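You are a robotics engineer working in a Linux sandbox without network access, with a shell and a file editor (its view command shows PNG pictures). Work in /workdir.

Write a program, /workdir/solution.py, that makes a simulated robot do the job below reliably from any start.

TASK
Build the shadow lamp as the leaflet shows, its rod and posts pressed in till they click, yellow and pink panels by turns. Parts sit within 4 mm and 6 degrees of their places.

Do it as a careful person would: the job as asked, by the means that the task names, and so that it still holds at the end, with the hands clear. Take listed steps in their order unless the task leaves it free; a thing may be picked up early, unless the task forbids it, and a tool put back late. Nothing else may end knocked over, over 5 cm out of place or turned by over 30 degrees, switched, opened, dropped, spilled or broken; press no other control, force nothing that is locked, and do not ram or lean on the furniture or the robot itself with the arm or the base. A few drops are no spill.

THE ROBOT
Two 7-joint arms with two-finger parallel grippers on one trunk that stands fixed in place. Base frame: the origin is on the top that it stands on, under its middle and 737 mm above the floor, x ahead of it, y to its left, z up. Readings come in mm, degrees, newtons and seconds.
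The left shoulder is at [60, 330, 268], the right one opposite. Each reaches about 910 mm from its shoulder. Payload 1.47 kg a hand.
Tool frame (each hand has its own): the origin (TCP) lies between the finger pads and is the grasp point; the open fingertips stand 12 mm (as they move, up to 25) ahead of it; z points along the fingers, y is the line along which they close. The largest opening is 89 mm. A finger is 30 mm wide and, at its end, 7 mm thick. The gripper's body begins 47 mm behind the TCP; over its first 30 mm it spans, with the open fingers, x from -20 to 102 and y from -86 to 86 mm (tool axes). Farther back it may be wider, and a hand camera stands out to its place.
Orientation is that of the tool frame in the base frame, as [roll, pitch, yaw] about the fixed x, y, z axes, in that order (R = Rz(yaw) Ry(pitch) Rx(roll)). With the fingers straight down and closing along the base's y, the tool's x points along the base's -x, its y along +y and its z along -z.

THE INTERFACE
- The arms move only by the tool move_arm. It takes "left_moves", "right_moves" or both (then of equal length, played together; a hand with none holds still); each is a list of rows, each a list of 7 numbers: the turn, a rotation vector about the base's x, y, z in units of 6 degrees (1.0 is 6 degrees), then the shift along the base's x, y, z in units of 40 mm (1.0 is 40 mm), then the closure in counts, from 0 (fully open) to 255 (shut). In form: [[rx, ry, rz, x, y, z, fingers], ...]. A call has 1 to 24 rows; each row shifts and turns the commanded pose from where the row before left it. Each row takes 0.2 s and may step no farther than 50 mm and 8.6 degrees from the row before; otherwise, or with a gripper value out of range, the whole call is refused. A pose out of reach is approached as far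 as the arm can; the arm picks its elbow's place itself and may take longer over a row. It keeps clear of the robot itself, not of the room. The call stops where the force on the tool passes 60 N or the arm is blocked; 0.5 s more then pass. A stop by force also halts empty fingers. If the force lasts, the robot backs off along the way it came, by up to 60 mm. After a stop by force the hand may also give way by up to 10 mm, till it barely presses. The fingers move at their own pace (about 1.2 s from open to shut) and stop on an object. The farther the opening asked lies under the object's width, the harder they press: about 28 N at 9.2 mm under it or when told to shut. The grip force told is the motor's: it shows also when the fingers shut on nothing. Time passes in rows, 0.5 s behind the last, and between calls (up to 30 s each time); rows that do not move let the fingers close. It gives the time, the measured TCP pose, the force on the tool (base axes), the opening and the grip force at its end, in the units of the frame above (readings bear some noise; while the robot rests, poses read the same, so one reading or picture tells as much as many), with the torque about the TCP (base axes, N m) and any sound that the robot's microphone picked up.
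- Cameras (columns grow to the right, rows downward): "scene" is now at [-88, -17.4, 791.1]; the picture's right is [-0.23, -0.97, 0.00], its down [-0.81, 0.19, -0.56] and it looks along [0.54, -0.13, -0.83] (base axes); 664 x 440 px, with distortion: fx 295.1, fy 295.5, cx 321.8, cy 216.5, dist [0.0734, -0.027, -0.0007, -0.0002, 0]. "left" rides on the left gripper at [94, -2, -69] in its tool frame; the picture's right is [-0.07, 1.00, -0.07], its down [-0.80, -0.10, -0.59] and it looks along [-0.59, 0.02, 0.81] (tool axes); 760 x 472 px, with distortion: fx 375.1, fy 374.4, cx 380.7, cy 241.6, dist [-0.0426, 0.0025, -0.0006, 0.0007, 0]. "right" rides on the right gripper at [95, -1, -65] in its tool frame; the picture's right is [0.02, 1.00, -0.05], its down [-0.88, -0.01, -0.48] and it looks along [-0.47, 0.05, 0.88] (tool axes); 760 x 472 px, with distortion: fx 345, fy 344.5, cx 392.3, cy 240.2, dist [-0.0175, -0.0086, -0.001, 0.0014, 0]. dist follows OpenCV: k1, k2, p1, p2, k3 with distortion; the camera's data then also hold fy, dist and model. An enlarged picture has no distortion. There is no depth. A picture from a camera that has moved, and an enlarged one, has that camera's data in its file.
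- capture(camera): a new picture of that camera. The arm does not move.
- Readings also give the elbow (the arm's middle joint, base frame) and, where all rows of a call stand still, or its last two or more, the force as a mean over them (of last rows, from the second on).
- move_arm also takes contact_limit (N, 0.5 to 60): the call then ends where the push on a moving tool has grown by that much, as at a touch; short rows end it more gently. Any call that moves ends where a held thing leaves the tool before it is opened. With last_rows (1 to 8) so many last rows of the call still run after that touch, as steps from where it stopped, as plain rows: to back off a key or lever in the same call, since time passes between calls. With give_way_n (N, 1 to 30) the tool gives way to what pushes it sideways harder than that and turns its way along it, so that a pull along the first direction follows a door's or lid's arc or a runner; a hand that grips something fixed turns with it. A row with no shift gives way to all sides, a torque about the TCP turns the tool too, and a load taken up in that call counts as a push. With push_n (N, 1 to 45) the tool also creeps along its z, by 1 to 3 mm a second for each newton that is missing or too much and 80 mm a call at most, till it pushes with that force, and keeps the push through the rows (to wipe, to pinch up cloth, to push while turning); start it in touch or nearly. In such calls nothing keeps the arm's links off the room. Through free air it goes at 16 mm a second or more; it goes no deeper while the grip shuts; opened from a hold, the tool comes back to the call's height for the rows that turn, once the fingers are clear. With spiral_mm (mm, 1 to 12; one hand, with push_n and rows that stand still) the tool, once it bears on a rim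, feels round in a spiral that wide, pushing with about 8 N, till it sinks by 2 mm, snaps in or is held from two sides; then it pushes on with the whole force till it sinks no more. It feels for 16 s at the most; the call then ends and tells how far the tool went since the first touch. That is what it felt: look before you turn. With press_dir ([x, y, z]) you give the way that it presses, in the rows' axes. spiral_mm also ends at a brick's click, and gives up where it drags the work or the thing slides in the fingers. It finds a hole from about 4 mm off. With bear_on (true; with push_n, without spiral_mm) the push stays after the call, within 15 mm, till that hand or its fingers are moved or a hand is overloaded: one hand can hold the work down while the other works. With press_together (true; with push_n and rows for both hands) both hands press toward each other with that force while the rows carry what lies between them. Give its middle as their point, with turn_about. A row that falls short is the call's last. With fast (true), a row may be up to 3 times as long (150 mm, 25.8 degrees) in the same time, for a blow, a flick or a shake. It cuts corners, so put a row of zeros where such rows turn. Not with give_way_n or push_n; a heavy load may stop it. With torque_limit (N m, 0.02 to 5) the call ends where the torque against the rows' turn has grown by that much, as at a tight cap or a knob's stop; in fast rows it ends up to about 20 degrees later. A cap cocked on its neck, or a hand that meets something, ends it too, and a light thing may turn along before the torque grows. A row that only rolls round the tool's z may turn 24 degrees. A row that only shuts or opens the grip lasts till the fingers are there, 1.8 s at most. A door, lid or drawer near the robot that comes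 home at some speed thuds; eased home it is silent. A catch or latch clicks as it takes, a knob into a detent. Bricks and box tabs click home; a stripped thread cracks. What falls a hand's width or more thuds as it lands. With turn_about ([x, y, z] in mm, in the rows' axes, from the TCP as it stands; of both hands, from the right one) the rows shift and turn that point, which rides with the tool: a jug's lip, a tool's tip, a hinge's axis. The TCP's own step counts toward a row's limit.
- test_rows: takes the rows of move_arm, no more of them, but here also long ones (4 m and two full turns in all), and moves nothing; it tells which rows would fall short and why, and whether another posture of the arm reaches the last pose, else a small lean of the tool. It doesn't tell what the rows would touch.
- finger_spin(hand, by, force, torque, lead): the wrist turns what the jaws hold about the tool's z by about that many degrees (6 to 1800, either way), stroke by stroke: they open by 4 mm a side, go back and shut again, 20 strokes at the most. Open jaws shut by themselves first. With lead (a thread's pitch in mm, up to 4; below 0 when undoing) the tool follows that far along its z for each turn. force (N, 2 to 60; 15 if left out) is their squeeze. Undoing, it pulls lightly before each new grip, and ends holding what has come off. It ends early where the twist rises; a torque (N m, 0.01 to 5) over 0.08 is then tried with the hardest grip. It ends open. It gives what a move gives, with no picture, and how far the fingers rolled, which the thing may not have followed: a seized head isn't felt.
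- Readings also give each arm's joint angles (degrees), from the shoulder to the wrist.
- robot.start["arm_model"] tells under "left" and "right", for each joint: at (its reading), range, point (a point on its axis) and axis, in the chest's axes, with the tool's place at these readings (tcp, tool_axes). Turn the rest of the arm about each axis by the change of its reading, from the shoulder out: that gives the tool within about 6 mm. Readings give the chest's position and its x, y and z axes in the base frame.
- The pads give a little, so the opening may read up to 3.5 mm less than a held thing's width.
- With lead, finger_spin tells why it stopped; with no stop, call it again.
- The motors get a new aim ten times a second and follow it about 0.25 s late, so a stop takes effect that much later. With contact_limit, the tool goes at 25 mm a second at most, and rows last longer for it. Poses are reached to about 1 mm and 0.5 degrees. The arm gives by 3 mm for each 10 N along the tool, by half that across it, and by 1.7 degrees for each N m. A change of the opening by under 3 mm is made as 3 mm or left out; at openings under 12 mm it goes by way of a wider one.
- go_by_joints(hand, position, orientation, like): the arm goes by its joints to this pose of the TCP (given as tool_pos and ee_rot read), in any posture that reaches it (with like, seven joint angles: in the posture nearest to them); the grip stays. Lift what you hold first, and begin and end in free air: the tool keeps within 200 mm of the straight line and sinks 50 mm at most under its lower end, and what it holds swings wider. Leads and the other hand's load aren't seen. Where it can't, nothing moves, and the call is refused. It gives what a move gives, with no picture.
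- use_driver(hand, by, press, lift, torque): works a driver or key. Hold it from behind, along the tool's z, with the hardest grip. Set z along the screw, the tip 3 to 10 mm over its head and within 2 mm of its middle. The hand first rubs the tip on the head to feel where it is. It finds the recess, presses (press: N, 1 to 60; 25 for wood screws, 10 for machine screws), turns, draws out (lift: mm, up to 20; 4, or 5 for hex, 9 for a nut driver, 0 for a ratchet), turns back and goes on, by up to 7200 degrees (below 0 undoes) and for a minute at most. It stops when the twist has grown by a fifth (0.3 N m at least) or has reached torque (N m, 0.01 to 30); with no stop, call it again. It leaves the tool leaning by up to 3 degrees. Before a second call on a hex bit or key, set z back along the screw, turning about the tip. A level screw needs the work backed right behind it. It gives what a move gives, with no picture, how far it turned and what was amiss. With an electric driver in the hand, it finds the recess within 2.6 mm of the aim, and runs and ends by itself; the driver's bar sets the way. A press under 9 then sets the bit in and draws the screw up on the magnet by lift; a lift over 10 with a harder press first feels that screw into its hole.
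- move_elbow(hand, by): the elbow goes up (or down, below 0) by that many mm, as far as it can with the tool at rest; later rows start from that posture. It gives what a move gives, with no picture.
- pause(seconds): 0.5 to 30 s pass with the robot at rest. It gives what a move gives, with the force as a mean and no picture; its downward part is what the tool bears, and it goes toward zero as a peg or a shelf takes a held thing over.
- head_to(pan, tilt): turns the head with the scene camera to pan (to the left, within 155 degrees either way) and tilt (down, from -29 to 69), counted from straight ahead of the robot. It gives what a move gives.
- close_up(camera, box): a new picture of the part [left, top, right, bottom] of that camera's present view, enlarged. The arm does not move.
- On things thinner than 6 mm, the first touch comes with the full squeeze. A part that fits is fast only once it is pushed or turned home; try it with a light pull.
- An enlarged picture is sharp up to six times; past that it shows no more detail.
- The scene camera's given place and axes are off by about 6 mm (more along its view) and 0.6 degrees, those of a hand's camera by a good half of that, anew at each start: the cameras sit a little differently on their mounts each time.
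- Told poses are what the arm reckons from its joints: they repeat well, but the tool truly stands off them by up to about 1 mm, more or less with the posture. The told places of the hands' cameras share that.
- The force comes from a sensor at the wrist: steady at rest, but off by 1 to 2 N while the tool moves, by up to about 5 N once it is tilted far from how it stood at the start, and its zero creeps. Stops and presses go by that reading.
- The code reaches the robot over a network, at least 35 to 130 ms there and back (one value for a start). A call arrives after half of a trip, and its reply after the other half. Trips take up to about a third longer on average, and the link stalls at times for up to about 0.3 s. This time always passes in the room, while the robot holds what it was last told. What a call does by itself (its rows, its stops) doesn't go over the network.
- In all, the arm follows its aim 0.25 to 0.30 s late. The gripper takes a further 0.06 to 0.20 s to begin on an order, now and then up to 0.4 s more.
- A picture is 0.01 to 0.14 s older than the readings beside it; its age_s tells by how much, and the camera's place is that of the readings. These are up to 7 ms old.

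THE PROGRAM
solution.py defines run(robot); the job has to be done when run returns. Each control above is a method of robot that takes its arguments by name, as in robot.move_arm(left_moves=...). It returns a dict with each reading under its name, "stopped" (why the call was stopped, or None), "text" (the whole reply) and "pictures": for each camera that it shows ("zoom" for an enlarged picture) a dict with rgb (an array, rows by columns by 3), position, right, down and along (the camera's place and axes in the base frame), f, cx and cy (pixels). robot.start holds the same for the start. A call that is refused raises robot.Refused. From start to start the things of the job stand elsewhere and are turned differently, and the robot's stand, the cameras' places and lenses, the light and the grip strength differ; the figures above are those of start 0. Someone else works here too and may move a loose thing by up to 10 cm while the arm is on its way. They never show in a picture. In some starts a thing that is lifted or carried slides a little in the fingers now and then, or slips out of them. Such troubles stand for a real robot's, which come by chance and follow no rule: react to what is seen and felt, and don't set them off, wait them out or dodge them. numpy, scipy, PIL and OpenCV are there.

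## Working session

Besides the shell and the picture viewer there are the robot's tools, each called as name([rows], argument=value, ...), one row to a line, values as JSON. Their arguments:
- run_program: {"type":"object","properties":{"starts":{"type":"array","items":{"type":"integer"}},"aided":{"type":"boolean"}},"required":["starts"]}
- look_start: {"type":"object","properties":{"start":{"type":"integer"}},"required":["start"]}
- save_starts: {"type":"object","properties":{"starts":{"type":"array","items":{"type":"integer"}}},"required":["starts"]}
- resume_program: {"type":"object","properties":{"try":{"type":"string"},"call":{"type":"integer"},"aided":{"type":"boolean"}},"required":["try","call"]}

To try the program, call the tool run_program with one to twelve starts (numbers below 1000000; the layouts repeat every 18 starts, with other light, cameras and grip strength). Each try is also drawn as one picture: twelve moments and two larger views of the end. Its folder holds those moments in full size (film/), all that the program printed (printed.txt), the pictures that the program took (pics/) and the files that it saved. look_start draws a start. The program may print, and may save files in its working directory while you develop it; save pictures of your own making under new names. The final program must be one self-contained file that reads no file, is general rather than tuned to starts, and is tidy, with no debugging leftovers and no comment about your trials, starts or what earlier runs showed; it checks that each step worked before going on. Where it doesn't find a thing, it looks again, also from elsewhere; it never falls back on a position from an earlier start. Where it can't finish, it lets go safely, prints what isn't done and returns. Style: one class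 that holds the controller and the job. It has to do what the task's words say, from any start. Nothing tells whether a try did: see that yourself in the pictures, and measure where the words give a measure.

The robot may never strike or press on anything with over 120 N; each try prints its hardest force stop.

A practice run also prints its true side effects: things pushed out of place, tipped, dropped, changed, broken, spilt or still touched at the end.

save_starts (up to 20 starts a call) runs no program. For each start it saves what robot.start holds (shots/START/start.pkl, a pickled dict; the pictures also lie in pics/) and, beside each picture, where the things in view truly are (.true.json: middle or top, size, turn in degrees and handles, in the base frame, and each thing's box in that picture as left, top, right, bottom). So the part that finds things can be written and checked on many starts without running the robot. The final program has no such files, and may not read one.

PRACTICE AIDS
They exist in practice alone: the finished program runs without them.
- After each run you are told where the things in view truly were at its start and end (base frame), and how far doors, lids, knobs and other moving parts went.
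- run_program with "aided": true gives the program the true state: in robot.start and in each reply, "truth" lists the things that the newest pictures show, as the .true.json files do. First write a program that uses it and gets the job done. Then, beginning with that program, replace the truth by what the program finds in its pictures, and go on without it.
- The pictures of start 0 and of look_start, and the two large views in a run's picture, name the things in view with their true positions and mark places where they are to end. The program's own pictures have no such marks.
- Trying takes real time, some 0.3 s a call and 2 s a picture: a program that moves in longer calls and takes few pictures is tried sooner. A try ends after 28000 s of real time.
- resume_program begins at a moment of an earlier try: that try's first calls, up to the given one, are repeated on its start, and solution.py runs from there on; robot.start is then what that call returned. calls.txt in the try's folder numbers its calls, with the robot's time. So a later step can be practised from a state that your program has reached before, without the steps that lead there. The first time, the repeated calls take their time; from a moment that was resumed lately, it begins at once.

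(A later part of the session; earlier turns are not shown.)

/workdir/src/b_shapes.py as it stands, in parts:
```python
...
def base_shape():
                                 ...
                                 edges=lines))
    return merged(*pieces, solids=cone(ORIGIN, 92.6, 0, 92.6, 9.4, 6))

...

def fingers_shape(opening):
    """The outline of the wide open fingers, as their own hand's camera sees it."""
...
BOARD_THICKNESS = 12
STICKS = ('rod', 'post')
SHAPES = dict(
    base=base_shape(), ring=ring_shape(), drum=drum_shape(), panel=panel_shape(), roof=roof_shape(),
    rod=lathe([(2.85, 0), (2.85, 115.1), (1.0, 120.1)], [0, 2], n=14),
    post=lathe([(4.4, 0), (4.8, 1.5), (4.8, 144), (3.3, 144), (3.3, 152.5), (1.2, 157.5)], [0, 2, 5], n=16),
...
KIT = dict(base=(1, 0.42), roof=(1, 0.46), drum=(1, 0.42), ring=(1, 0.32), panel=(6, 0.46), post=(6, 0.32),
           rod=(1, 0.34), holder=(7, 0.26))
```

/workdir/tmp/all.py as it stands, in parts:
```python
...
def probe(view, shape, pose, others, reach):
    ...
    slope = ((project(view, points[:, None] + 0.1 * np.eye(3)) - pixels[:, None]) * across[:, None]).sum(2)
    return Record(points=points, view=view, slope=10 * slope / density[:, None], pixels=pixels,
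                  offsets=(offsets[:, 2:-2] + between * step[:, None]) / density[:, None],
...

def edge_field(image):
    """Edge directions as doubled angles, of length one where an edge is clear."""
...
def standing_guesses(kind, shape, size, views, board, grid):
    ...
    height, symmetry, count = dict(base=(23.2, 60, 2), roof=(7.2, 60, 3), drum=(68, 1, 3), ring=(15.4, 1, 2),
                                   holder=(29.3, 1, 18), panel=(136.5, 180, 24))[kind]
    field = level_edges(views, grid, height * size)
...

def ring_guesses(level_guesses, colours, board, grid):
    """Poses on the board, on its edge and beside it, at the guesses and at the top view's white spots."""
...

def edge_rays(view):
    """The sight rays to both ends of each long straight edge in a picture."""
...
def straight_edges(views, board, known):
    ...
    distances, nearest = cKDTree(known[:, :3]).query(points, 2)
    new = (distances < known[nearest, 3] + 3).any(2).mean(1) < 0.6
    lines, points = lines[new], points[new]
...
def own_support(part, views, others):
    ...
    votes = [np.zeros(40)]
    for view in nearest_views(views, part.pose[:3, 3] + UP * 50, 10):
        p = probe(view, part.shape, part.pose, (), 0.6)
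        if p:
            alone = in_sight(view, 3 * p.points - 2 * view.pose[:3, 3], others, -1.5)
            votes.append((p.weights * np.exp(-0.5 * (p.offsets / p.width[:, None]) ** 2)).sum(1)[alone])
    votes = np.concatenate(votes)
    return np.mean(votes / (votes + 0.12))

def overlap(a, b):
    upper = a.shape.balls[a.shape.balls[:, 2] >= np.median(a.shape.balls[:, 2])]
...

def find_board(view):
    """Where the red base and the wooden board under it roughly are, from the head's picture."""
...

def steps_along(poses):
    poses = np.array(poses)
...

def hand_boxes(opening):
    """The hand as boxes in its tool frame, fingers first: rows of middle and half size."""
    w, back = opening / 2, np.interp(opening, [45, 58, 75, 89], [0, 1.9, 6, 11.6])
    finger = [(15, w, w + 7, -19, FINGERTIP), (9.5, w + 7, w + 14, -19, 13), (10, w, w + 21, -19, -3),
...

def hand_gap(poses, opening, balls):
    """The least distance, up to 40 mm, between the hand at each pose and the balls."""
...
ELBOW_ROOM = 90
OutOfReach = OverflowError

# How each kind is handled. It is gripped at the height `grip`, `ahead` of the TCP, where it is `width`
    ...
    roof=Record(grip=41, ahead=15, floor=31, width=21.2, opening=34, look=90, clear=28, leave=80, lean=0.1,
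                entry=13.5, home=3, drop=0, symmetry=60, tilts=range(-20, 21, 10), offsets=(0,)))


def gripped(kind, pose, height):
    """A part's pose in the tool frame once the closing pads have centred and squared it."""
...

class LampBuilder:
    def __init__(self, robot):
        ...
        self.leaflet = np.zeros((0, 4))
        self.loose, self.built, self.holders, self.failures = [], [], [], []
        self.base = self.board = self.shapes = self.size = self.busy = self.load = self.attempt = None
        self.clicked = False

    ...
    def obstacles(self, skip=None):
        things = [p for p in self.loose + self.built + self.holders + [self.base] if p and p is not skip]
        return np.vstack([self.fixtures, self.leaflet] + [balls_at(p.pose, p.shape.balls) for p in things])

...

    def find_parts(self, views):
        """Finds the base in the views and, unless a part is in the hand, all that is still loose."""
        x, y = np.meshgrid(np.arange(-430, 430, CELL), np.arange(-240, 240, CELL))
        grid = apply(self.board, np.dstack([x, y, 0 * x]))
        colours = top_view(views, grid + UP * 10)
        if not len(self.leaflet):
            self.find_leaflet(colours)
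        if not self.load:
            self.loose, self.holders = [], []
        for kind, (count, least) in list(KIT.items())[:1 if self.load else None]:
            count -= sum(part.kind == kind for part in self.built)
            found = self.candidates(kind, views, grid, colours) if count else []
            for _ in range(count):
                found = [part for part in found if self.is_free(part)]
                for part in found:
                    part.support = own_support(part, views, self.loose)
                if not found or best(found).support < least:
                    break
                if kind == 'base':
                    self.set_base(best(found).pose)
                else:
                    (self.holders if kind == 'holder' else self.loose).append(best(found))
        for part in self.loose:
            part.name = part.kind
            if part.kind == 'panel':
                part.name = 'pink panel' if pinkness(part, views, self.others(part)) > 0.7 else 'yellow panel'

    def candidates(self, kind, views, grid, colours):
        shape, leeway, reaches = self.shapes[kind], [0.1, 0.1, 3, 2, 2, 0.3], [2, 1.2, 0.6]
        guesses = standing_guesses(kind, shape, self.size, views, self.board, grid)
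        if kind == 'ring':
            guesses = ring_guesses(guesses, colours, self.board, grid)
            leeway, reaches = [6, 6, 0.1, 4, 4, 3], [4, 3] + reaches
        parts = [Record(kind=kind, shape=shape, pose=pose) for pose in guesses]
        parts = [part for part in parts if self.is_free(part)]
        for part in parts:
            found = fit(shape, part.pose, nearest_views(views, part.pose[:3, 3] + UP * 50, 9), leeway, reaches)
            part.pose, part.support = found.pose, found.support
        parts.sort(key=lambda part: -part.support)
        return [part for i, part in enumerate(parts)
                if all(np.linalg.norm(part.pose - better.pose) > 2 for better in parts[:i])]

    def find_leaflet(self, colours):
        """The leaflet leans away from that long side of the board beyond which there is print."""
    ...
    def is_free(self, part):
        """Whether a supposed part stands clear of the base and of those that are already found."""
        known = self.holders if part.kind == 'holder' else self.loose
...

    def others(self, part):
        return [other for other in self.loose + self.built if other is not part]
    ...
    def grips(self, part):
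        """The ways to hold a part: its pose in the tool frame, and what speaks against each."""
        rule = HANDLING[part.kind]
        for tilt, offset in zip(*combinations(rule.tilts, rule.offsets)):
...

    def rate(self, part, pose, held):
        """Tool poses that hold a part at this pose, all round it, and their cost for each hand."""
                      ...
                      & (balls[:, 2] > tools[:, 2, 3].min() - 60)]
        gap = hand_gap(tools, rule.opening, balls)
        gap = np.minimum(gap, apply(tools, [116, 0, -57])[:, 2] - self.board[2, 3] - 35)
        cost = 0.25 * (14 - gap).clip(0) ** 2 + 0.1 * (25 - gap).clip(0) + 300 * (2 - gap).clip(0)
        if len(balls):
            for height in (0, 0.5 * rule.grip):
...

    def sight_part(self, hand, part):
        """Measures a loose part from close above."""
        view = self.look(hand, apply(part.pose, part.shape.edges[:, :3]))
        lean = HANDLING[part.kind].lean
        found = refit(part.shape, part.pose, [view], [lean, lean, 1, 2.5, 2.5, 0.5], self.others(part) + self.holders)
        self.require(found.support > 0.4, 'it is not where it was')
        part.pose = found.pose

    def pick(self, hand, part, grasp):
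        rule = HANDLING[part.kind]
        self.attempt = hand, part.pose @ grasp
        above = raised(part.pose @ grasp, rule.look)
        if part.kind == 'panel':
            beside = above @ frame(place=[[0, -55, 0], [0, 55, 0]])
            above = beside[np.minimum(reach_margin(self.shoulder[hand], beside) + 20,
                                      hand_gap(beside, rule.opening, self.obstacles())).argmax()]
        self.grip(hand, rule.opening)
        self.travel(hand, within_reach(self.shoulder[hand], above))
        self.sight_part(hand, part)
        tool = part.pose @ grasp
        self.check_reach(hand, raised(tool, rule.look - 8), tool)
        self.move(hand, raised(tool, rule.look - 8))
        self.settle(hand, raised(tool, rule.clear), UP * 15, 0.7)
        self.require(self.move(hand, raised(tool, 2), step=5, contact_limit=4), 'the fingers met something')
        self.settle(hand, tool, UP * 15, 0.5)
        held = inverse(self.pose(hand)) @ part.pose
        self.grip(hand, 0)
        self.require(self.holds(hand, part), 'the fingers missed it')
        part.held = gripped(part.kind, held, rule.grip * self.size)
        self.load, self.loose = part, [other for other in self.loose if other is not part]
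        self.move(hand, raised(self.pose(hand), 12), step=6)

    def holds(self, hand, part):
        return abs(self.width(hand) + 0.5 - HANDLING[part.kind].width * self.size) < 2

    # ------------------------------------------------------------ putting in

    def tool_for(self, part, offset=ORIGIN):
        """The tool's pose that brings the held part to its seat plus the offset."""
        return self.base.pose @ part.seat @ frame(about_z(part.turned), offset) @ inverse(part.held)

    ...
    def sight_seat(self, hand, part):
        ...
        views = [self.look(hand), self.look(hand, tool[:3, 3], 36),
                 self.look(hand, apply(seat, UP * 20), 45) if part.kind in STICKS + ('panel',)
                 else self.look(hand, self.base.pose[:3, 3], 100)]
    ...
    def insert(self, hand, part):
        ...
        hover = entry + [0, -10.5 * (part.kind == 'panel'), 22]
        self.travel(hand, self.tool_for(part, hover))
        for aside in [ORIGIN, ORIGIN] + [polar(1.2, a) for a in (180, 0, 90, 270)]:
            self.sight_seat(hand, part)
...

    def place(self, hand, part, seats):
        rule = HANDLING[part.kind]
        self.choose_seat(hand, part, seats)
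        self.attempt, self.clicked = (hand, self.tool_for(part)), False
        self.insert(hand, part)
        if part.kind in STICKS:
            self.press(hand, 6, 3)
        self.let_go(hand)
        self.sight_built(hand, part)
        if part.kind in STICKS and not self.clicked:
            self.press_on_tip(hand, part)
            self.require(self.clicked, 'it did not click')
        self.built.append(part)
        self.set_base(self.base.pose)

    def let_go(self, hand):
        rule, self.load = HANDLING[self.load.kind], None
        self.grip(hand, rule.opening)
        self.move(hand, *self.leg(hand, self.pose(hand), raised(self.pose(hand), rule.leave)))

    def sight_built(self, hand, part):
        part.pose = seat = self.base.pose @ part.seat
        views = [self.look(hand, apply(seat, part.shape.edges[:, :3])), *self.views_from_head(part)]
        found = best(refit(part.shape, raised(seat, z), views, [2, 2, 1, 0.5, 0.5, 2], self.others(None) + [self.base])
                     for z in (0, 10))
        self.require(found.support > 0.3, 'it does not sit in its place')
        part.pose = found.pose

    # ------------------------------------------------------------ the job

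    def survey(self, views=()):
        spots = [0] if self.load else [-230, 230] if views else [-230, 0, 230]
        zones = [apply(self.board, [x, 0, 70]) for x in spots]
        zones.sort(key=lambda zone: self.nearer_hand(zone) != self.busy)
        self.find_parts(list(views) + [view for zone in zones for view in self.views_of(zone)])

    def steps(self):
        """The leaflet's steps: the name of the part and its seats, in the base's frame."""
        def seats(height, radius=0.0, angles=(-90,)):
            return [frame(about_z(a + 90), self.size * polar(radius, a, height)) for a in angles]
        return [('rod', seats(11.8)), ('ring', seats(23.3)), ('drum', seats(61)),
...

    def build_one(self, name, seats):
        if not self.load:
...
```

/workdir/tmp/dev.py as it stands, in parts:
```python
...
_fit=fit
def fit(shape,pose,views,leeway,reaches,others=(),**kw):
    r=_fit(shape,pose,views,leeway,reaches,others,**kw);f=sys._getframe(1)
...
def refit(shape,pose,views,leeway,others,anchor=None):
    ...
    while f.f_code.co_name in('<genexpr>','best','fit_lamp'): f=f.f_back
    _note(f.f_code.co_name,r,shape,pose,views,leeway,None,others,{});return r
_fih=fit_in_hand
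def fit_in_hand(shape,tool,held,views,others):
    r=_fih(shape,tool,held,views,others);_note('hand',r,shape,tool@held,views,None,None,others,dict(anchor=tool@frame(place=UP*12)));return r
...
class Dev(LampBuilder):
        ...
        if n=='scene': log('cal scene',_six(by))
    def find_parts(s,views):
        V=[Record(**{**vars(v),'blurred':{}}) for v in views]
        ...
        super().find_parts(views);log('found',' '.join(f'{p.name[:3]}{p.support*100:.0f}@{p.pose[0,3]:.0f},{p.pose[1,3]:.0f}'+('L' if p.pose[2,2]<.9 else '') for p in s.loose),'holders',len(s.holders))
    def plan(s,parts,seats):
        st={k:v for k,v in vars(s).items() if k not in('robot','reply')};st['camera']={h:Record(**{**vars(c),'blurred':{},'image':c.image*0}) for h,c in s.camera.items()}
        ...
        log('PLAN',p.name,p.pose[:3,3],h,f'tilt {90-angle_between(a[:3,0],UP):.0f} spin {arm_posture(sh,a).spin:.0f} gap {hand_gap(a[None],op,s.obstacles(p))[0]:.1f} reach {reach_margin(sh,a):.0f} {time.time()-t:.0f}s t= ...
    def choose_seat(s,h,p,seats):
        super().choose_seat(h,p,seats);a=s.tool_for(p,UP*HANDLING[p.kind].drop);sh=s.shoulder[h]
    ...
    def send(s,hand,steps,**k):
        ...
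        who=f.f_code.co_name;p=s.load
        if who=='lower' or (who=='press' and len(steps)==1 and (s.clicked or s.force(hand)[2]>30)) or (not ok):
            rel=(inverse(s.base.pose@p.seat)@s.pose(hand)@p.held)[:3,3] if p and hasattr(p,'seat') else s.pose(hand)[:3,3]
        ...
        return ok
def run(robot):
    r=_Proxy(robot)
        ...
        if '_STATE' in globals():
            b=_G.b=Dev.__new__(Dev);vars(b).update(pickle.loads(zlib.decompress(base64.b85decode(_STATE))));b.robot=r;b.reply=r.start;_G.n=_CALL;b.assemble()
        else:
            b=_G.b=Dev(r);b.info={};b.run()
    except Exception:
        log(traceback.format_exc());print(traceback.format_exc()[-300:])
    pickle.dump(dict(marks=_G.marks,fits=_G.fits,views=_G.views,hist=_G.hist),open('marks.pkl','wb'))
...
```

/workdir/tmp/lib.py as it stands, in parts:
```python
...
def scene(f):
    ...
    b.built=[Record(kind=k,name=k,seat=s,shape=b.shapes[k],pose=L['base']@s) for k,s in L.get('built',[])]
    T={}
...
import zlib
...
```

```bash
cd /workdir && python - <<'E'
exec(open('tmp/ed.py').read())
b=Ed('b')
b.rep("    return merged(*pieces, solids=cone(ORIGIN, 92.6, 0, 92.6, 9.4, 6))","""    plate = [[*polar(r, a, 3), 6] for r in (25, 50, 76) for a in np.arange(0, 360, 500 / r)]
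    return merged(*pieces, solids=cone(ORIGIN, 92.6, 0, 92.6, 9.4, 6), balls=plate)""")
b.rep("def fingers_shape",'''def stand_shape():
    edges = [segment([-19, y, 18], [19, y, 18], 8) for y in (-8.5, -3, 3, 8.5)]
    for x, side in itertools.product((-19, 19), (-1, 1)):
        edges += [segment([x, 3 * side, 18], [x, 8.5 * side, 18], 3), segment([x, 8.5 * side, 2], [x, 8.5 * side, 18], 3)]
    return merged(slab(UP * 9, [19, 8.5, 9]), edges=np.vstack(edges))


def fingers_shape''')
b.rep("    rod=lathe(","    stand=stand_shape(), rod=lathe(").rep("holder=(7, 0.26))","holder=(7, 0.26), stand=(6, 0.35))")
b.rep("STICKS = ('rod', 'post')\n","STICKS = ('rod', 'post')\nSLENDER = ('rod', 'post', 'panel')\n")
c=Ed('c')
c.rep("holder=(29.3, 1, 18),","holder=(29.3, 1, 18), stand=(18, 180, 60),")
c.span('def fit_in_hand','def edge_field','''def likeness(shape, pose, views, others):
    """How clearly the pictures show a shape's outline just at this pose."""
    probes = [probe(view, shape, pose, others, 0.3 + 0.4 * view.slack) for view in views]
    votes = np.concatenate([p.votes for p in probes if p] + [np.zeros(4)])
    return np.mean(1.5 * votes / (votes + 0.5))


def likeliest(shape, fits, views, others):
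    """The fit that the pictures bear out best; in doubt the first."""
    return fits[np.argmax([likeness(shape, found.pose, views, others) + 0.02 * (found is fits[0]) for found in fits])]


def fit_in_hand(shape, tool, held, views, others):
    """Fits a part that is in the fingers: where it was, slid from there or swung about the pads."""
    pads, fits = tool @ frame(place=UP * 12), []
    for slide, tilt in [(0, 0)] + [(s, 0) for s in range(-6, 26, 2)] + [(0, t) for t in (-6, -3, 3, 6)]:
        guess = raised(pads @ twist([0, tilt, 0, 0, 0, 0]) @ inverse(pads) @ tool @ held, -slide)
        fits.append(fit(shape, guess, views, [0.3, 0.7, 0.05, 0.3, 0.4, 0.6 if fits else 0.3],
                        [1.4, 1, 0.7, 0.5, 0.3, 0.2], others, anchor=pads))
    return likeliest(shape, fits, views, others)


''')
c.span('''    return Record(points=points, view=view''','def fit(','''    offsets = (offsets[:, 2:-2] + between * step[:, None]) / density[:, None]
    weights, width = strength / (strength + 5), np.maximum(reach, 0.7 / density)
    return Record(points=points, slope=10 * slope / density[:, None], offsets=offsets, weights=weights,
                  width=width, votes=(weights * np.exp(-0.5 * (offsets / width[:, None]) ** 2)).sum(1))


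''')
c.span('''            alone = in_sight''','''    votes = np.concatenate(votes)''','''            votes.append(p.votes[in_sight(view, 3 * p.points - 2 * view.pose[:3, 3], others, -1.5)])
''')
c.rep("nearest_views(views, part.pose[:3, 3] + UP * 50, 10)","nearest_views(views, middle_of(part), 10)")
c.span('def ring_guesses','def edge_rays','''def white_spots(colours, board, grid):
    white = cv2.blur(colours.min(2), (15, 15))
    around = np.uint8(np.abs(np.hypot(*np.mgrid[-24:25, -24:25]) - 23) < 1)
    return peaks(board, grid, [np.eye(4)], [white - cv2.dilate(white, around)], 2)


def leaning_guesses(level_guesses):
    """Poses at the guesses: on the board, beside it and leaning on its edge."""
    leans = [twist([*polar(20, a), 0, 0, -5]) for a in range(0, 360, 90)]
    return [pose @ lean for pose in level_guesses
            for lean in [np.eye(4), frame(place=-BOARD_THICKNESS * UP)] + leans]


''')
c.rep("known[nearest, 3] + 3)","known[nearest, 3] + 5)")
c.span('def overlap','def find_board','''def middle_of(part):
    return apply(part.pose, UP * part.shape.edges[:, 2].max() / 2)


def end_for_end(part):
    return part.pose @ twist([180, 0, 0, 0, 0, part.shape.edges[:, 2].max()])


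def is_lying(part):
    return part.kind in SLENDER and part.pose[2, 2] < 0.7


def overlap(a, b):
    """Whether part a would be within part b; parts that stand upright don't even touch."""
    upright = min(a.pose[2, 2], b.pose[2, 2]) > 0.999
    balls = a.shape.balls[a.shape.balls[:, 2] >= upright * np.median(a.shape.balls[:, 2])]
    least = (2 if upright else -4.5) if a.kind in STICKS else (-4 if upright else -6.5)
    return load_gap(a.pose[None], balls, balls_at(b.pose, b.shape.balls))[0] < least


''')
d=Ed('d')
d.rep('''def hand_boxes(opening):''','''def drawn_back(opening):
    """How far the fingertips stand behind the place that they have when shut."""
    return np.interp(opening, [45, 58, 75, 89], [0, 1.9, 6, 11.6])


def hand_boxes(opening):''').rep("opening / 2, np.interp(opening, [45, 58, 75, 89], [0, 1.9, 6, 11.6])","opening / 2, drawn_back(opening)")
d.rep('''def hand_gap(''','''def hand_balls(tool, opening):
    return balls_at(tool, merged(*[slab(b[:3], b[3:], step=max(7, b[3:].min())) for b in hand_boxes(opening)]).balls)


def hand_bottom(poses, opening):
    """The lowest point of each of the hand's boxes, at each pose."""
    boxes = hand_boxes(opening)
    return apply(poses, boxes[:, :3])[..., 2] - np.abs(poses[:, 2, :3]) @ boxes[:, 3:].T


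def hand_gap(''')
m=Ed('m')
m.span('def gripped','class LampBuilder','''# What has fallen over is lifted by its sides and then passed to the other hand.
LIFTING = {kind: Record(grip=60, width=width, opening=width + 11, look=90, clear=28, leave=90, lean=1.0,
                        symmetry=HANDLING[kind].symmetry)
           for kind, width in dict(rod=5.7, post=9.6, panel=53.6).items()}


def by_its_sides(part):
    return part.rule == LIFTING.get(part.kind)


def gripped(part, pose):
    """A part's pose in the tool frame once the closing pads have centred and squared it."""
    pivot = apply(pose, UP * apply(inverse(pose), UP * 15)[2])
    if part.kind == 'panel' and not by_its_sides(part):
        turn = rotation(swing(pose[:3, 1], pose[:3, 1] * [0, 1, 0]))
    else:
        turn = rotation(swing(pose[:3, 2], pose[:3, 2] * [1, 0, 1]))
    return frame(turn, pivot * [1, 0, 1]) @ shifted(pose, -pivot)


''')
m.s=m.s.replace("offsets=(0,)))\n\n\n# What","offsets=(0,)))\n\n# What");m.save()
m.rep("OutOfReach = OverflowError\n","HOPELESS = 400\nOutOfReach = OverflowError\n")
m.rep("self.loose, self.built, self.holders, self.failures = [], [], [], []","self.loose, self.built, self.holders, self.failures, self.feet = [], [], [], [], []")
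m.rep("self.busy = self.load = self.attempt = None\n        self.clicked = False","self.busy = self.giver = self.load = self.attempt = None\n        self.clicked, self.surveys = False, 0")
m.rep("""        return np.vstack([self.fixtures, self.leaflet] + [balls_at(p.pose, p.shape.balls) for p in things])""","""        hands = [hand_balls(self.pose(self.giver), self.width(self.giver))] if self.giver else []
        return np.vstack([self.fixtures, self.leaflet, *hands] + [balls_at(p.pose, p.shape.balls) for p in things])""")
n=Ed('n')
n.span('    def find_parts','    def find_leaflet','''    def find_parts(self, views):
        """Finds the base in the views and, unless a part is in the hand, all that is not in its seat."""
        x, y = np.meshgrid(np.arange(-430, 430, CELL), np.arange(-240, 240, CELL))
        grid = apply(self.board, np.dstack([x, y, 0 * x]))
        colours = top_view(views, grid + UP * 10)
        if not len(self.leaflet):
            self.find_leaflet(colours)

        def standing(kind):
            return standing_guesses(kind, self.shapes[kind], self.size, views, self.board, grid)

        for base in itertools.islice(self.candidates('base', standing('base'), views), 1):
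            self.set_base(base.pose)
        if self.load:
            return
        self.feet += [part.pose[:3, 3] for part in self.loose]
        self.loose, self.holders = [], []
        self.built = [part for part in self.built if part.kind in STICKS + ('ring',) or self.sits(part, views)]
        for kind in filter(self.missing, KIT):
            guesses = standing(kind)
            if kind == 'ring':
                guesses = leaning_guesses(guesses + white_spots(colours, self.board, grid))
            for part in itertools.islice(self.candidates(kind, guesses, views, kind == 'ring'), self.missing(kind)):
                self.add(part, views)
        for kind in filter(self.missing, reversed(HANDLING)):
            guesses = [self.base.pose @ seat for name, seats in self.steps() if name.endswith(kind)
                       for seat in self.vacant(seats)]
            if kind in SLENDER:
                known = np.vstack([self.obstacles(), self.leaflet[self.leaflet[:, 2] > 50] + [0, 0, 0, 30]])
                guesses += fallen_guesses(kind, self.shapes[kind], straight_edges(views, self.board, known), views)
            else:
                guesses += leaning_guesses([raised(pose, z) for pose in standing(kind) for z in (0, 20)])
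            for part in itertools.islice(self.candidates(kind, guesses, views, True), self.missing(kind) + 2):
                if self.missing(kind):
                    self.inspect(part)

    def missing(self, kind):
        return KIT[kind][0] - sum(part.kind == kind for part in self.loose + self.built + self.holders + [self.base])

    def candidates(self, kind, guesses, views, may_lean=False):
        """Yields the parts that the views show at the guesses, the clearest first."""
        shape, parts = self.shapes[kind], []
        leeway, reaches = ([5, 5, 6, 4, 4, 4], [4, 3, 2]) if may_lean else ([0.1, 0.1, 3, 2, 2, 0.3], [2])
        for pose in guesses:
            part = Record(kind=kind, name=kind, shape=shape, pose=pose)
            if may_lean or self.is_free(part):
                found = fit(shape, pose, nearest_views(views, middle_of(part), 9), leeway, reaches + [1.2, 0.6],
                            self.others(part) if may_lean else (), anchor=frame(pose[:3, :3], middle_of(part)))
                part.pose, part.support = found.pose, found.support
                parts.append(part)
        parts.sort(key=lambda part: -part.support)
        parts = [parts[i] for i in distinct(np.array([part.pose.ravel() for part in parts]), 2, len(parts))]
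        while parts := [part for part in parts if self.is_free(part)]:
            for part in parts:
                part.support = own_support(part, views, self.others(part))
            parts.sort(key=lambda part: part.support)
            if parts[-1].support < (0.3 if may_lean else KIT[kind][1]):
                return
            yield parts.pop()

    def add(self, part, views):
        if part.kind == 'panel':
            part.name = 'pink panel' if pinkness(part, views, self.others(part)) > 0.7 else 'yellow panel'
        part.rule = (LIFTING if is_lying(part) else HANDLING).get(part.kind)
        (self.loose if part.rule else self.holders).append(part)

    def inspect(self, part):
        """Looks closely at what seems to be a stray part: whether it is one, and which end is its foot."""
        middle, views = middle_of(part), []
        hand = self.nearer_hand(middle)
        for _ in range(3):
            self.go_and_see(hand, middle, views)
            views.append(self.look(hand, apply(part.pose, part.shape.edges[:, :3]), 25, 0.5))
        others = self.others(part) + self.holders + [self.base]
        poses = [part.pose] + [end_for_end(part)] * (part.kind in STICKS)
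        fits = [refit(part.shape, pose @ frame(place=UP * z), views, [3, 3, 5, 3, 3, 4], others,
                      frame(pose[:3, :3], middle)) for pose in poses for z in (0, -5, 5, -13, 13)]
        found = best(fits)
        part.pose = found.pose
        if part.kind == 'panel':
            turned = end_for_end(part)
            vacated = [foot for foot in self.feet
                       if all(np.linalg.norm(foot - other.pose[:3, 3]) > 8 for other in self.loose)]
            part.pose = min(part.pose, turned, key=lambda pose: 150 * pose[2, 2] * -abs(pose[2, 2]) + min(
                [np.linalg.norm((foot - pose[:3, 3])[:2]) for foot in vacated], default=0))
        if found.support > 0.5:
            self.add(part, views)

    def in_seat(self, part, seat):
        offset = inverse(self.base.pose @ seat) @ part.pose
        turned = wrap(bearing(offset[:3, 0]), HANDLING[part.kind].symmetry)
        return (np.abs(offset[:3, 3]).max() < (6 if part.kind in STICKS else 4.5) and abs(turned) < 8
                and angle_between(offset[:3, 2], UP) < 6)

    def sits(self, part, views):
        """Whether the views show a part in its seat, as far as they show that place at all."""
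        seat, others = self.base.pose @ part.seat, self.others(part) + [self.base]
        views = nearest_views(views, seat[:3, 3], 6)
        fits = [refit(part.shape, raised(seat, z), views, [2, 2, 1, 0.5, 0.5, 2], others) for z in (0, 10)]
        found = likeliest(part.shape, fits, views, others)
        part.pose = found.pose
        return found.count < 40 or (found.support > 0.35 and self.in_seat(part, part.seat))

''')
n.span('''        """Whether a supposed part''','    def others','''        """Whether a supposed part stands clear of those that are already found."""
        known = self.others(part) if part.kind in HANDLING else self.holders + [self.base]
        return part.kind == 'base' or not any(overlap(part, other) for other in known)

''')
p=Ed('p')
p.s=p.s.replace("HANDLING[part.kind]","part.rule").replace("HANDLING[self.load.kind]","self.load.rule");p.save()
p.rep('''    def rate(''','''    def side_grips(self, part):
        """The same for a part that lies: the fingertips' foremost corners reach just past its axis."""
        heights = np.arange(HANDLING[part.kind].floor * self.size - 26, 18, -13)
        for side, tilt, height in zip(*combinations((-1, 1), (0, -18, 18, -34, 34), heights)):
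            turn = tool_turn(90, 90 * side + tilt)
            corner = [-13 * np.sign(tilt), 0, FINGERTIP - drawn_back(part.rule.width * self.size)]
            tool = frame(turn, [0, 1.5 * side, height] - turn @ corner + UP * turn[2, 0] * corner[0])
            yield inverse(tool), 1.5 * abs(tilt) + 0.2 * abs(height - heights[1])

    def rate(''')
p.span('''        gap = hand_gap(tools, rule.opening, balls)''','''        if len(balls):''','''        bottom = hand_bottom(tools, rule.opening)
        floor = min(self.board[2, 3], apply(pose, part.shape.edges[:, :3])[:, 2].min())
        gap = np.minimum(hand_gap(raised(tools, 3.5 * by_its_sides(part)), rule.opening, balls),
                         bottom[:, 8:].min(1) - self.board[2, 3] - 30)
        cost = (0.25 * (14 - gap).clip(0) ** 2 + 0.1 * (25 - gap).clip(0) + 300 * (2 - gap).clip(0)
                + 60 * (floor - 1 - bottom.min(1)).clip(0) + 40 * by_its_sides(part) * np.abs(tools[:, 2, 1]))
''')
p.span('''    def plan(''','''    def choose_seat''','''    def plan(self, parts, seats=(), hands=HANDS):
        """Chooses part, hand and grasp so that the hand has most room and reach at both ends."""
        choice, lying = Record(cost=np.inf), by_its_sides(parts[0])
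        for held, bias in sorted((self.side_grips if lying else self.grips)(parts[0]), key=lambda grip: grip[1]):
            if bias > choice.cost:
                break
            ends = [] if lying else self.ends(parts[0], seats, held)
            for part in parts:
                picks, first = self.rate(part, part.pose, held)
                for hand in hands:
                    spin = arm_posture(self.shoulder[hand], picks).spin[:, None]
                    onward = [(second[hand] + 0.02 * np.abs(spin - arm_posture(self.shoulder[hand], places).spin)).min(1)
                              for _, places, second in ends]
                    cost = first[hand] + np.min(onward or [0], axis=0) + bias + 2 * (hand != self.busy)
                    if cost.min() < choice.cost:
                        choice = Record(cost=cost.min(), part=part, hand=hand,
                                        grasp=inverse(part.pose) @ picks[cost.argmin()])
        return choice

    def plan_clearing(self, parts, seats):
        """Chooses how to take away a loose part that keeps the hands from the wanted ones."""
        everything = self.loose
        self.loose = sorted(everything, key=lambda other: -min(
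            np.linalg.norm(middle_of(other) - middle_of(part)) for part in parts))
        while (wanted := self.plan(parts, seats)).cost > HOPELESS and self.loose:
            self.loose.pop()
        self.loose, tool = everything, (wanted.part.pose @ wanted.grasp)[None]
        blockers = [other for other in everything if other is not wanted.part
                    and hand_gap(tool, wanted.part.rule.opening, balls_at(other.pose, other.shape.balls)) < 3]
        self.require(wanted.cost < HOPELESS and blockers, 'no hand can get at it')
        return wanted.part, min((self.plan([other]) for other in blockers), key=lambda choice: choice.cost)

''')
p.span('''    def sight_part''','''    # ------------------------------------------------------------ putting in''','''    def sight_part(self, hand, part):
        """Measures a loose part from close above and, if the other hand has it, from there too."""
        corners = apply(part.pose, part.shape.edges[:, :3])
        views, leeway = [self.look(hand, corners)], [part.rule.lean] * 2 + [1, 2.5, 2.5, 0.5]
        if self.giver:
            views, leeway = views + [self.look(self.giver, slack=0.7)], [3, 3, 3, 2.5, 2.5, 2.5]
        found = refit(part.shape, part.pose, views, leeway, self.others(part) + self.holders)
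        self.require(found.support > 0.4, 'it is not where it was')
        part.pose = found.pose

    def pick(self, choice):
        """Comes down on a part and shuts the fingers on it."""
        self.require(choice.cost < HOPELESS, 'no hand can get at it')
        hand, part, rule = choice.hand, choice.part, choice.part.rule

        def short_by(distance):
            tool = part.pose @ choice.grasp
            return shifted(tool, distance * (-tool[:3, 2] if by_its_sides(part) else part.pose[:3, 2]))

        self.attempt, above = (hand, short_by(0)), short_by(rule.look)
        if rule == HANDLING['panel']:
            beside = above @ frame(place=[[0, -55, 0], [0, 55, 0]])
            above = beside[np.minimum(reach_margin(self.shoulder[hand], beside) + 20,
                                      hand_gap(beside, rule.opening, self.obstacles())).argmax()]
        self.grip(hand, rule.opening)
        self.travel(hand, within_reach(self.shoulder[hand], above))
        self.sight_part(hand, part)
        self.check_reach(hand, short_by(rule.look - 8), short_by(0))
        self.move(hand, short_by(rule.look - 8))
        self.settle(hand, short_by(rule.clear), UP * 15, 0.7)
        if not by_its_sides(part):
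            self.require(self.move(hand, short_by(2), step=5, contact_limit=4), 'the fingers met something')
            self.settle(hand, short_by(0), UP * 15, 0.5)
        elif not self.move(hand, short_by(-6), step=1.6, contact_limit=3):
            self.require(apply(inverse(short_by(3)), self.pose(hand)[:3, 3])[2] > 0, 'the fingers met something')
            room = 0.8 + drawn_back(rule.opening) - drawn_back(rule.width * self.size)
            self.move(hand, raised(self.pose(hand), room), rest=1)
        part.taken = self.pose(hand)
        self.grip(hand, 0)
        self.require(self.holds(hand, part), 'the fingers missed it')
        part.held = gripped(part, inverse(part.taken) @ part.pose)
        self.load, self.loose = part, [other for other in self.loose if other is not part]

    def holds(self, hand, part):
        return abs(self.width(hand) + 0.5 - part.rule.width * self.size) < 2 + by_its_sides(part)

    def lift(self, hand):
        self.require(self.move(hand, raised(self.pose(hand), 12), step=6), 'it slipped out')

    def hold_out(self, giver, taker, part):
        """Holds a part upright from the side, above the work and within the other hand's reach."""
        x, y, z, yaw = combinations(range(300, 601, 50), range(-200, 201, 50), (190, 250), range(0, 360, 15))
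        feet = np.c_[x, y, z + self.board[2, 3]]
        tools = frame(about_z(yaw), feet) @ inverse(part.held)
        merit = (np.minimum(reach_margin(self.shoulder[giver], tools),
                            reach_margin(self.shoulder[taker], frame(tool_turn(0), feet + UP * 290))).clip(None, 50)
                 - 0.5 * np.abs(arm_posture(self.shoulder[giver], tools).bend - 85) - 0.1 * z
                 + 0.15 * np.linalg.norm(feet[:, :2] - self.base.pose[:2, 3], axis=1).clip(None, 180))
        good = np.argsort(-merit)[:150]
        merit = merit[good] + 3 * hand_gap(tools[good], part.rule.opening, self.obstacles())
        self.travel(giver, tools[good[merit.argmax()]])
        pads = self.pose(giver) @ frame(place=UP * 20)
        view = self.look(giver)
        found = best(refit(part.shape, pads @ twist([0, tilt, 0, slide, 0, -20]) @ part.held, [view],
                           [2, 3, 0.5, 3, 0.5, 1], (), pads) for tilt in (0, -6, 6) for slide in (0, -6, 6))
        self.require(found.support > 0.35, 'it has shifted in the fingers')
        part.pose = found.pose

    def hand_over(self, giver, part, seats):
        """Passes a part that is held by its sides to the other hand, which takes it by its top."""
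        taker = HANDS[giver == HANDS[0]]
        self.lift(giver)
        self.hold_out(giver, taker, part)
        self.giver, self.busy, self.load = giver, None, None
        try:
            choice = self.plan([Record(**{**vars(part), 'rule': HANDLING[part.kind]})], seats, [taker])
            self.travel(taker, within_reach(self.shoulder[taker], raised(part.pose @ choice.grasp, 150)))
            self.pick(choice)
        finally:
            self.giver = None
            if not self.load:
                self.grip(taker, 30)
                self.move(taker, *self.leg(taker, self.pose(taker), raised(self.pose(taker), 120)))
                self.park(taker)
                self.busy, self.load = giver, part
        self.grip(giver, part.rule.opening)
        self.move(giver, self.pose(giver) @ frame(place=UP * -140))
        self.park(giver)
        self.busy = taker

    def set_down(self, hand, part, away_from):
        """Puts the held part on a free spot of the board, standing or lying as it was picked up."""
        pose, balls, options = part.taken @ part.held, self.obstacles(), []
        if not by_its_sides(part):
            pose = frame(about_z(bearing(pose[:3, 0])))
        sunk = (part.shape.edges[:, :3] @ pose[2, :3]).min()
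        for x, y, yaw in zip(*combinations(range(-300, 301, 40), range(-120, 121, 40), (0, 90))):
            spot = frame(about_z(yaw) @ pose[:3, :3], apply(self.board, [x, y, -sunk]))
            room = load_gap(spot[None], part.shape.balls, balls)[0]
            if room > 8 and (np.abs(apply(inverse(self.board) @ spot, part.shape.edges[:, :3])[:, :2]) < BOARD - 10).all():
                tools, costs = self.rate(part, spot, part.held)
                nearness = np.clip([220, 170] - np.linalg.norm(
                    (spot[:3, 3] - [away_from, self.base.pose[:3, 3]])[:, :2], axis=1), 0, None)
                options.append((costs[hand].min() - room + nearness @ [1, 0.4], tools[costs[hand].argmin()]))
        self.require(options, 'there is no room to put it down')
        tool = min(options, key=lambda option: option[0])[1]
        self.travel(hand, raised(tool, 35))
        self.settle(hand, raised(tool, 28), part.held[:3, 3])
        self.move(hand, raised(tool, -5), step=1, contact_limit=2.5)
        part.pose = tool @ part.held
        self.loose.append(part)
        self.let_go(hand)

''')
p.rep('''        self.travel(hand, self.tool_for(part, hover))
''','''        self.attempt, self.clicked = (hand, self.tool_for(part)), False
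        self.lift(hand)
        self.travel(hand, self.tool_for(part, hover))
''').rep("STICKS + ('panel',)","SLENDER")
p.span('''    def place(''','''    def let_go''','''    def place(self, hand, part, seats):
        part.pose = self.pose(hand) @ part.held
        part.seat = self.seat_of(part, seats)
        if part.seat is None:
            self.choose_seat(hand, part, seats)
            self.insert(hand, part)
        if part.kind in STICKS:
            self.press(hand, 6, 3)
        self.let_go(hand)
        part.pose = self.base.pose @ part.seat
        views = [self.look(hand, apply(part.pose, part.shape.edges[:, :3])), *self.views_from_head(part)]
        self.require(self.sits(part, views) or self.clicked, 'it does not sit in its place')
        if part.kind in STICKS and not self.clicked:
            self.press_on_tip(hand, part)
            self.require(self.clicked, 'it did not click')
        self.mark_built(part)

    def seat_of(self, part, seats):
        return next((seat for seat in seats if self.in_seat(part, seat)), None)

    def mark_built(self, part):
        self.loose, self.clicked = [other for other in self.loose if other is not part], False
        self.built.append(part)
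        self.set_base(self.base.pose)

''')
p.span('''    def sight_built''','''    # ------------------------------------------------------------ the job''','')
p.span('''    def survey''','''    def steps''','''    def survey(self, views=()):
        """Looks over the board, each time from somewhat other places."""
        spots = [0] if self.load or not self.steps_left() else [-230, 230] if views else [-230, 0, 230]
        aside = polar(min(60, 20 * self.surveys), 140 * self.surveys, 70)
        zones = [apply(self.board, aside + [x, 0, 0]) for x in spots]
        zones.sort(key=lambda zone: self.nearer_hand(zone) != self.busy)
        self.surveys += 1
        self.find_parts(list(views) + [view for zone in zones for view in self.views_of(zone)])

''')
p.span('''    def build_one''','''def run(robot)''','''    def steps_left(self):
        return [(name, self.vacant(seats)) for name, seats in self.steps() if self.vacant(seats)]

    def build_one(self, name, seats):
        if self.load and self.load.name != name:
            return self.set_down(self.busy, self.load, self.load.taken[:3, 3])
        if not self.load:
            parts = [part for part in self.loose if part.name == name]
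            self.require(parts, 'it was not found')
            for part in parts:
                part.seat = self.seat_of(part, seats)
                if part.seat is not None and part.kind not in STICKS:
                    return self.mark_built(part)
            parts = ([part for part in parts if part.seat is not None]
                     or [part for part in parts if not is_lying(part)] or parts)
            choice = self.plan(parts, seats)
            if choice.cost > HOPELESS:
                wanted, choice = self.plan_clearing(parts, seats)
                self.pick(choice)
                self.lift(choice.hand)
                return self.set_down(choice.hand, choice.part, middle_of(wanted))
            self.pick(choice)
        if by_its_sides(self.load):
            self.hand_over(self.busy, self.load, seats)
        self.place(self.busy, self.load, seats)

    def recover(self):
        """After a mishap: frees the hand, unless it still has its part, and looks over the board again."""
        hand = self.busy or HANDS[0]
        self.send(hand, np.zeros((3, 6)))
        self.feet = []
        if self.load and not self.holds(hand, self.load):
            self.feet, self.load = [(self.pose(hand) @ self.load.held)[:3, 3]], None
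        if not self.load and self.closure[hand] == 255:
            self.grip(hand, self.width(hand) + 14)
        self.survey()

    def assemble(self):
        """Takes the steps in their order, recovering from mishaps, and checks the whole lamp at the end."""
        effort, in_doubt, trouble = np.zeros(17), False, 'it does not stay in its place'
        while in_doubt or self.steps_left():
            done, self.attempt = len(self.built), None
            effort[done] += 1 if in_doubt else 0.25
            self.require(effort[done] < 6.5, trouble)
            try:
                if in_doubt:
                    self.recover()
                    in_doubt = False
                else:
                    self.build_one(*self.steps_left()[0])
                    in_doubt = not self.steps_left()
            except (RuntimeError, OutOfReach) as error:
                trouble, in_doubt = str(error), in_doubt or not isinstance(error, OutOfReach)
                self.failures += [self.attempt] if self.attempt else []

    def run(self):
        for hand in HANDS:
            self.park(hand)
        self.survey(self.find_workplace())
        self.assemble()
        self.park(self.busy)


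''')
v=Ed('tmp/dev.py')
v.span("    def plan(s","    def choose_seat",'''    def dump(s):
        st={k:v for k,v in vars(s).items() if k not in('robot','reply')};st['camera']={h:Record(**{**vars(c),'blurred':{},'image':c.image*0}) for h,c in s.camera.items()}
        open(f'state{_G.n}.pkl','wb').write(zlib.compress(pickle.dumps(st)))
    def build_one(s,*a): s.dump();return super().build_one(*a)
    def recover(s): s.dump();log('RECOVER');return super().recover()
    def pick(s,c):
        h,p=c.hand,c.part;a=p.pose@c.grasp;sh=s.shoulder[h]
        log('PLAN',p.name,'SIDE'*by_its_sides(p),p.pose[:3,3],h,f'tilt {90-angle_between(a[:3,0],UP):.0f} spin {arm_posture(sh,a).spin:.0f} gap {hand_gap(a[None],p.rule.opening,s.obstacles(p))[0]:.1f} reach {reach_margin(sh,a):.0f} cost {c.cost:.0f} t={s.reply["time_s"]:.0f} real={time.time()-_T0:.0f}')
        super().pick(c)
    def set_down(s,h,p,a): super().set_down(h,p,a);log('SETDOWN',p.name,p.pose[:3,3])
    def sits(s,p,V):
        r=super().sits(p,V);log('  sits',p.name,r,_six(inverse(s.base.pose@p.seat)@p.pose));return r
    def inspect(s,p):
        a=p.support;n=len(s.loose);_G.insp=[];super().inspect(p);log('INSPECT',p.name,f'{a:.2f}',np.round(_G.insp,2).tolist(),len(s.loose)>n,middle_of(p),_true(p.shape,p.pose))
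''')
v.rep("    _note(f.f_code.co_name,r,shape,pose,views,leeway,None,others,{});return r","""    if f.f_code.co_name=='inspect': _G.insp.append(r.support)
    if f.f_code.co_name not in('sits','inspect','hold_out'): _note(f.f_code.co_name,r,shape,pose,views,leeway,None,others,{})
    return r""")
v.rep("b.robot=r;b.reply=r.start;_G.n=_CALL;b.assemble()","""b.robot=r;b.reply=r.start;_G.n=_CALL
            for k,x in dict(giver=None,feet=[],surveys=1).items(): vars(b).setdefault(k,x)
            b.shapes={k:scaled(x,b.size) for k,x in SHAPES.items()}
            for p in b.loose+b.built+b.holders+[b.base]+[b.load]*bool(b.load): p.shape=b.shapes[p.kind];p.rule=(LIFTING if (p.rule.grip==60 if getattr(p,'rule',0) else 0) else HANDLING).get(p.kind)
            b.assemble()""")
v.rep("if who=='lower' or","if who in('lower','set_down') or")
v.rep("print(traceback.format_exc()[-300:])","print(traceback.format_exc()[-100:])")
l=Ed('tmp/lib.py')
l.rep("b.built=[Record(kind=k,name=k,","b.built=[Record(kind=k,name=k,rule=HANDLING[k],")
E
tmp/mk.sh; cat > tmp/t10.py <<'E'
exec(open('/workdir/tmp/lib.py').read())
for f in sys.argv[1:]:
    b,V,T=scene(glob.glob('runs/*'+f+'*.pkl')[0]);t=time.time();nb=len(b.built)
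    def d(p): return round(min([np.linalg.norm(middle_of(p)-t['centre']) for t in T if p.kind in t['name']]+[999]))
    def insp(p):
        print('   inspect',p.kind,round(p.support,2),'d',d(p),'tilt',round(angle_between(p.pose[:3,2],UP)))
        if d(p)<12: b.add(p,V)
    b.inspect=insp;b.find_parts(V)
    print(f,f'{time.time()-t:.0f}s','built',nb,len(b.built),[(p.name[:3],d(p)) for p in b.loose],'missing',{k:b.missing(k) for k in KIT if b.missing(k)})
    for p in b.loose:
        if is_lying(p):
            t=time.time();c=b.plan([p]);print('   plan',p.name,round(c.cost),c.hand,end=' ')
            if c.cost>400:
                try: w,c=b.plan_clearing([p],());print('clear',c.part.name,c.part.pose[:3,3],round(c.cost),end=' ')
                except RuntimeError as e: print(e,end=' ')
            print(f'{time.time()-t:.0f}s')
E
ls runs/019_start7/*urvey*; python tmp/t10.py 019_start7/survey5 018_start16/log 018_start17/survey6
```

```text
built
runs/019_start7/survey577.pkl
runs/019_start7/survey667.pkl
019_start7/survey5 16s built 10 10 [('roo', 2), ('pin', 3), ('yel', 2), ('yel', 2), ('pin', 2), ('pin', 2)] missing {'stand': 1}Traceback (most recent call last):
  File "/workdir/tmp/t10.py", line 8, in <module>
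    b.inspect=insp;b.find_parts(V)
                   ~~~~~~~~~~~~^^^
  File "/workdir/tmp/all.py", line 1146, in find_parts
    for base in itertools.islice(self.candidates('base', standing('base'), views), 1):
                ~~~~~~~~~~~~~~~~^^^^^^^^^^^^^^^^^^^^^^^^^^^^^^^^^^^^^^^^^^^^^^^^^^^^^
  File "/workdir/tmp/all.py", line 1181, in candidates
    found = fit(shape, pose, nearest_views(views, middle_of(part), 9), leeway, reaches + [1.2, 0.6],
                self.others(part) if may_lean else (), anchor=frame(pose[:3, :3], middle_of(part)))
  File "/workdir/tmp/all.py", line 417, in fit
    slack = np.repeat([view.slack for view in views], 3)
                       ^^^^^^^^^^
AttributeError: 'types.SimpleNamespace' object has no attribute 'slack'
```

```bash
cd /workdir && python - <<'E'
exec(open('tmp/ed.py').read())
Ed('tmp/lib.py').rep("    for v in L['V']:\n","    for v in L['V']:\n        v.slack=.5\n")
E
grep -B3 "left the tool" runs/019_start7/log.txt | tail -4 | cut -c1-150; (python tmp/t10.py 019_start7/survey6 018_start16/log start11/survey188 start2/survey488 > tmp/o1.txt 2>&1 &  python tmp/t10.py start8/survey306 start9/survey303 start5/survey195; wait; cat tmp/o1.txt) | sed "s/('\([a-z]*\)', \([0-9]*\)),*/\1\2/g"
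```

```text
[611]   at [732.5 161.8 201.4] err [-0.1 -0.  -0.  -0.1  0.2 -0.2] J [17 48 -4 51 -1 78 56] w 14.9
[612]   fit sight_part panel sup 0.67 n 198 strain 2.3 d [ 0.1 -0.2 -1.  -0.6  1.5 -0.4] est-true [ 1.4  0.4 -1.2] tilt 0.2/0
[620]   seat spin 148 gap 4.9 reach 14
[621]   ev stopped in row 4 (left hand): the held thing left the tool; the commanded pose is now the measured one | None
   inspect panel 0.7 d 2 tilt 90
   inspect panel 0.62 d 2 tilt 90
   inspect post 0.59 d 0 tilt 99
   inspect rod 0.55 d 3 tilt 81
start8/survey306 52s built 0 0 [roo1 rin4 yel1 pin1 pin1 yel2 pos0 pos0 pos1 pos0 pos1 yel2 pin2 pos0 rod3] missing {'drum': 1, 'holder': 1, 'stand': 1}
   plan yellow panel 1990 left clear pink panel [556.19 210.76  11.64] 3 1s
   plan pink panel 1191 left clear yellow panel [672.13 216.95  11.81] 4 1s
   plan post 7 right 0s
   plan rod 4 right 0s
   inspect panel 0.69 d 2 tilt 90
   inspect panel 0.53 d 1 tilt 90
   inspect post 0.51 d 3 tilt 90
   inspect post 0.5 d 2 tilt 90
   inspect post 0.46 d 232 tilt 90
   inspect post 0.44 d 3 tilt 88
   inspect drum 0.71 d 2 tilt 0
   inspect rod 0.53 d 201 tilt 92
   inspect rod 0.45 d 2 tilt 4
start9/survey303 48s built 0 0 [roo2 rin3 pin1 pin1 yel1 yel1 pos2 pos1 pos2 pin2 yel1 pos3 pos2 pos3 dru2 rod2] missing {}
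   plan pink panel 4443 right no hand can get at it 3s
   plan yellow panel 1336 left no hand can get at it 3s
   plan post 1379 left no hand can get at it 12s
   plan post 8 right 0s
   plan post 63 left 1s
   inspect panel 0.69 d 2 tilt 103
   inspect panel 0.65 d 2 tilt 90
   inspect post 0.52 d 434 tilt 30
   inspect post 0.51 d 364 tilt 90
   inspect post 0.5 d 4 tilt 91
   inspect post 0.5 d 251 tilt 89
start5/survey195 36s built 0 0 [roo2 dru2 rin3 yel1 yel1 pin1 pin1 pos1 pos1 pos1 pos2 rod13 pin2 yel2 pos4] missing {'post': 1, 'holder': 1}
   plan pink panel 39 left 0s
   plan yellow panel 1799 left no hand can get at it 2s
   plan post 21 right 0s
   inspect panel 0.66 d 2 tilt 105
019_start7/survey6 26s built 11 11 [roo2 pin3 pin2 pin2 yel2] missing {'stand': 2}
   plan yellow panel 32 left 0s
018_start16/log 21s built 0 0 [roo2 dru2 rin4 pin2 yel2 yel2 yel2 pin2 pin1 pos2 pos1 pos1 pos2 pos1 pos1 rod1] missing {'stand': 2}
   inspect panel 0.74 d 1 tilt 87
   inspect panel 0.77 d 1 tilt 92
   inspect post 0.57 d 2 tilt 90
   inspect post 0.54 d 2 tilt 79
   inspect post 0.56 d 2 tilt 90
   inspect ring 0.31 d 454 tilt 33
   inspect ring 0.31 d 443 tilt 19
   inspect rod 0.58 d 2 tilt 103
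start11/survey188 43s built 0 0 [roo2 dru1 pin1 yel1 yel1 yel9 pos1 pos1 pin1 pin1 pos2 pos2 pos2 rod2] missing {'ring': 1, 'post': 1, 'stand': 2}
   plan pink panel 48 left 0s
   plan pink panel 4 left 0s
   plan post 4 left 0s
   plan post 13 right 0s
   plan post 14 left 0s
   plan rod 38 left 0s
   inspect panel 0.69 d 999 tilt 108
   inspect panel 0.69 d 999 tilt 72
   inspect panel 0.54 d 999 tilt 98
   inspect panel 0.54 d 999 tilt 82
   inspect panel 0.46 d 999 tilt 90
start2/survey488 23s built 10 10 [roo999 pin999 pin999] missing {'panel': 3, 'stand': 4}
```

```bash
cd /workdir && python - <<'E'
exec(open('tmp/ed.py').read())
Ed('tmp/mk.sh').rep("_CALL=$2;","_CALL=${3:-$2};_REC=${3:-0};")
Ed('tmp/dev.py').rep("            b.assemble()","""            if _REC:
                if b.width(b.busy)<1: b.closure[b.busy]=255
                b.recover()
            b.assemble();b.park(b.busy)""")
E
ls runs/019_start7/state6*; tmp/mk.sh 019_start7 607 621
```

```text
runs/019_start7/state607.pkl
built
```

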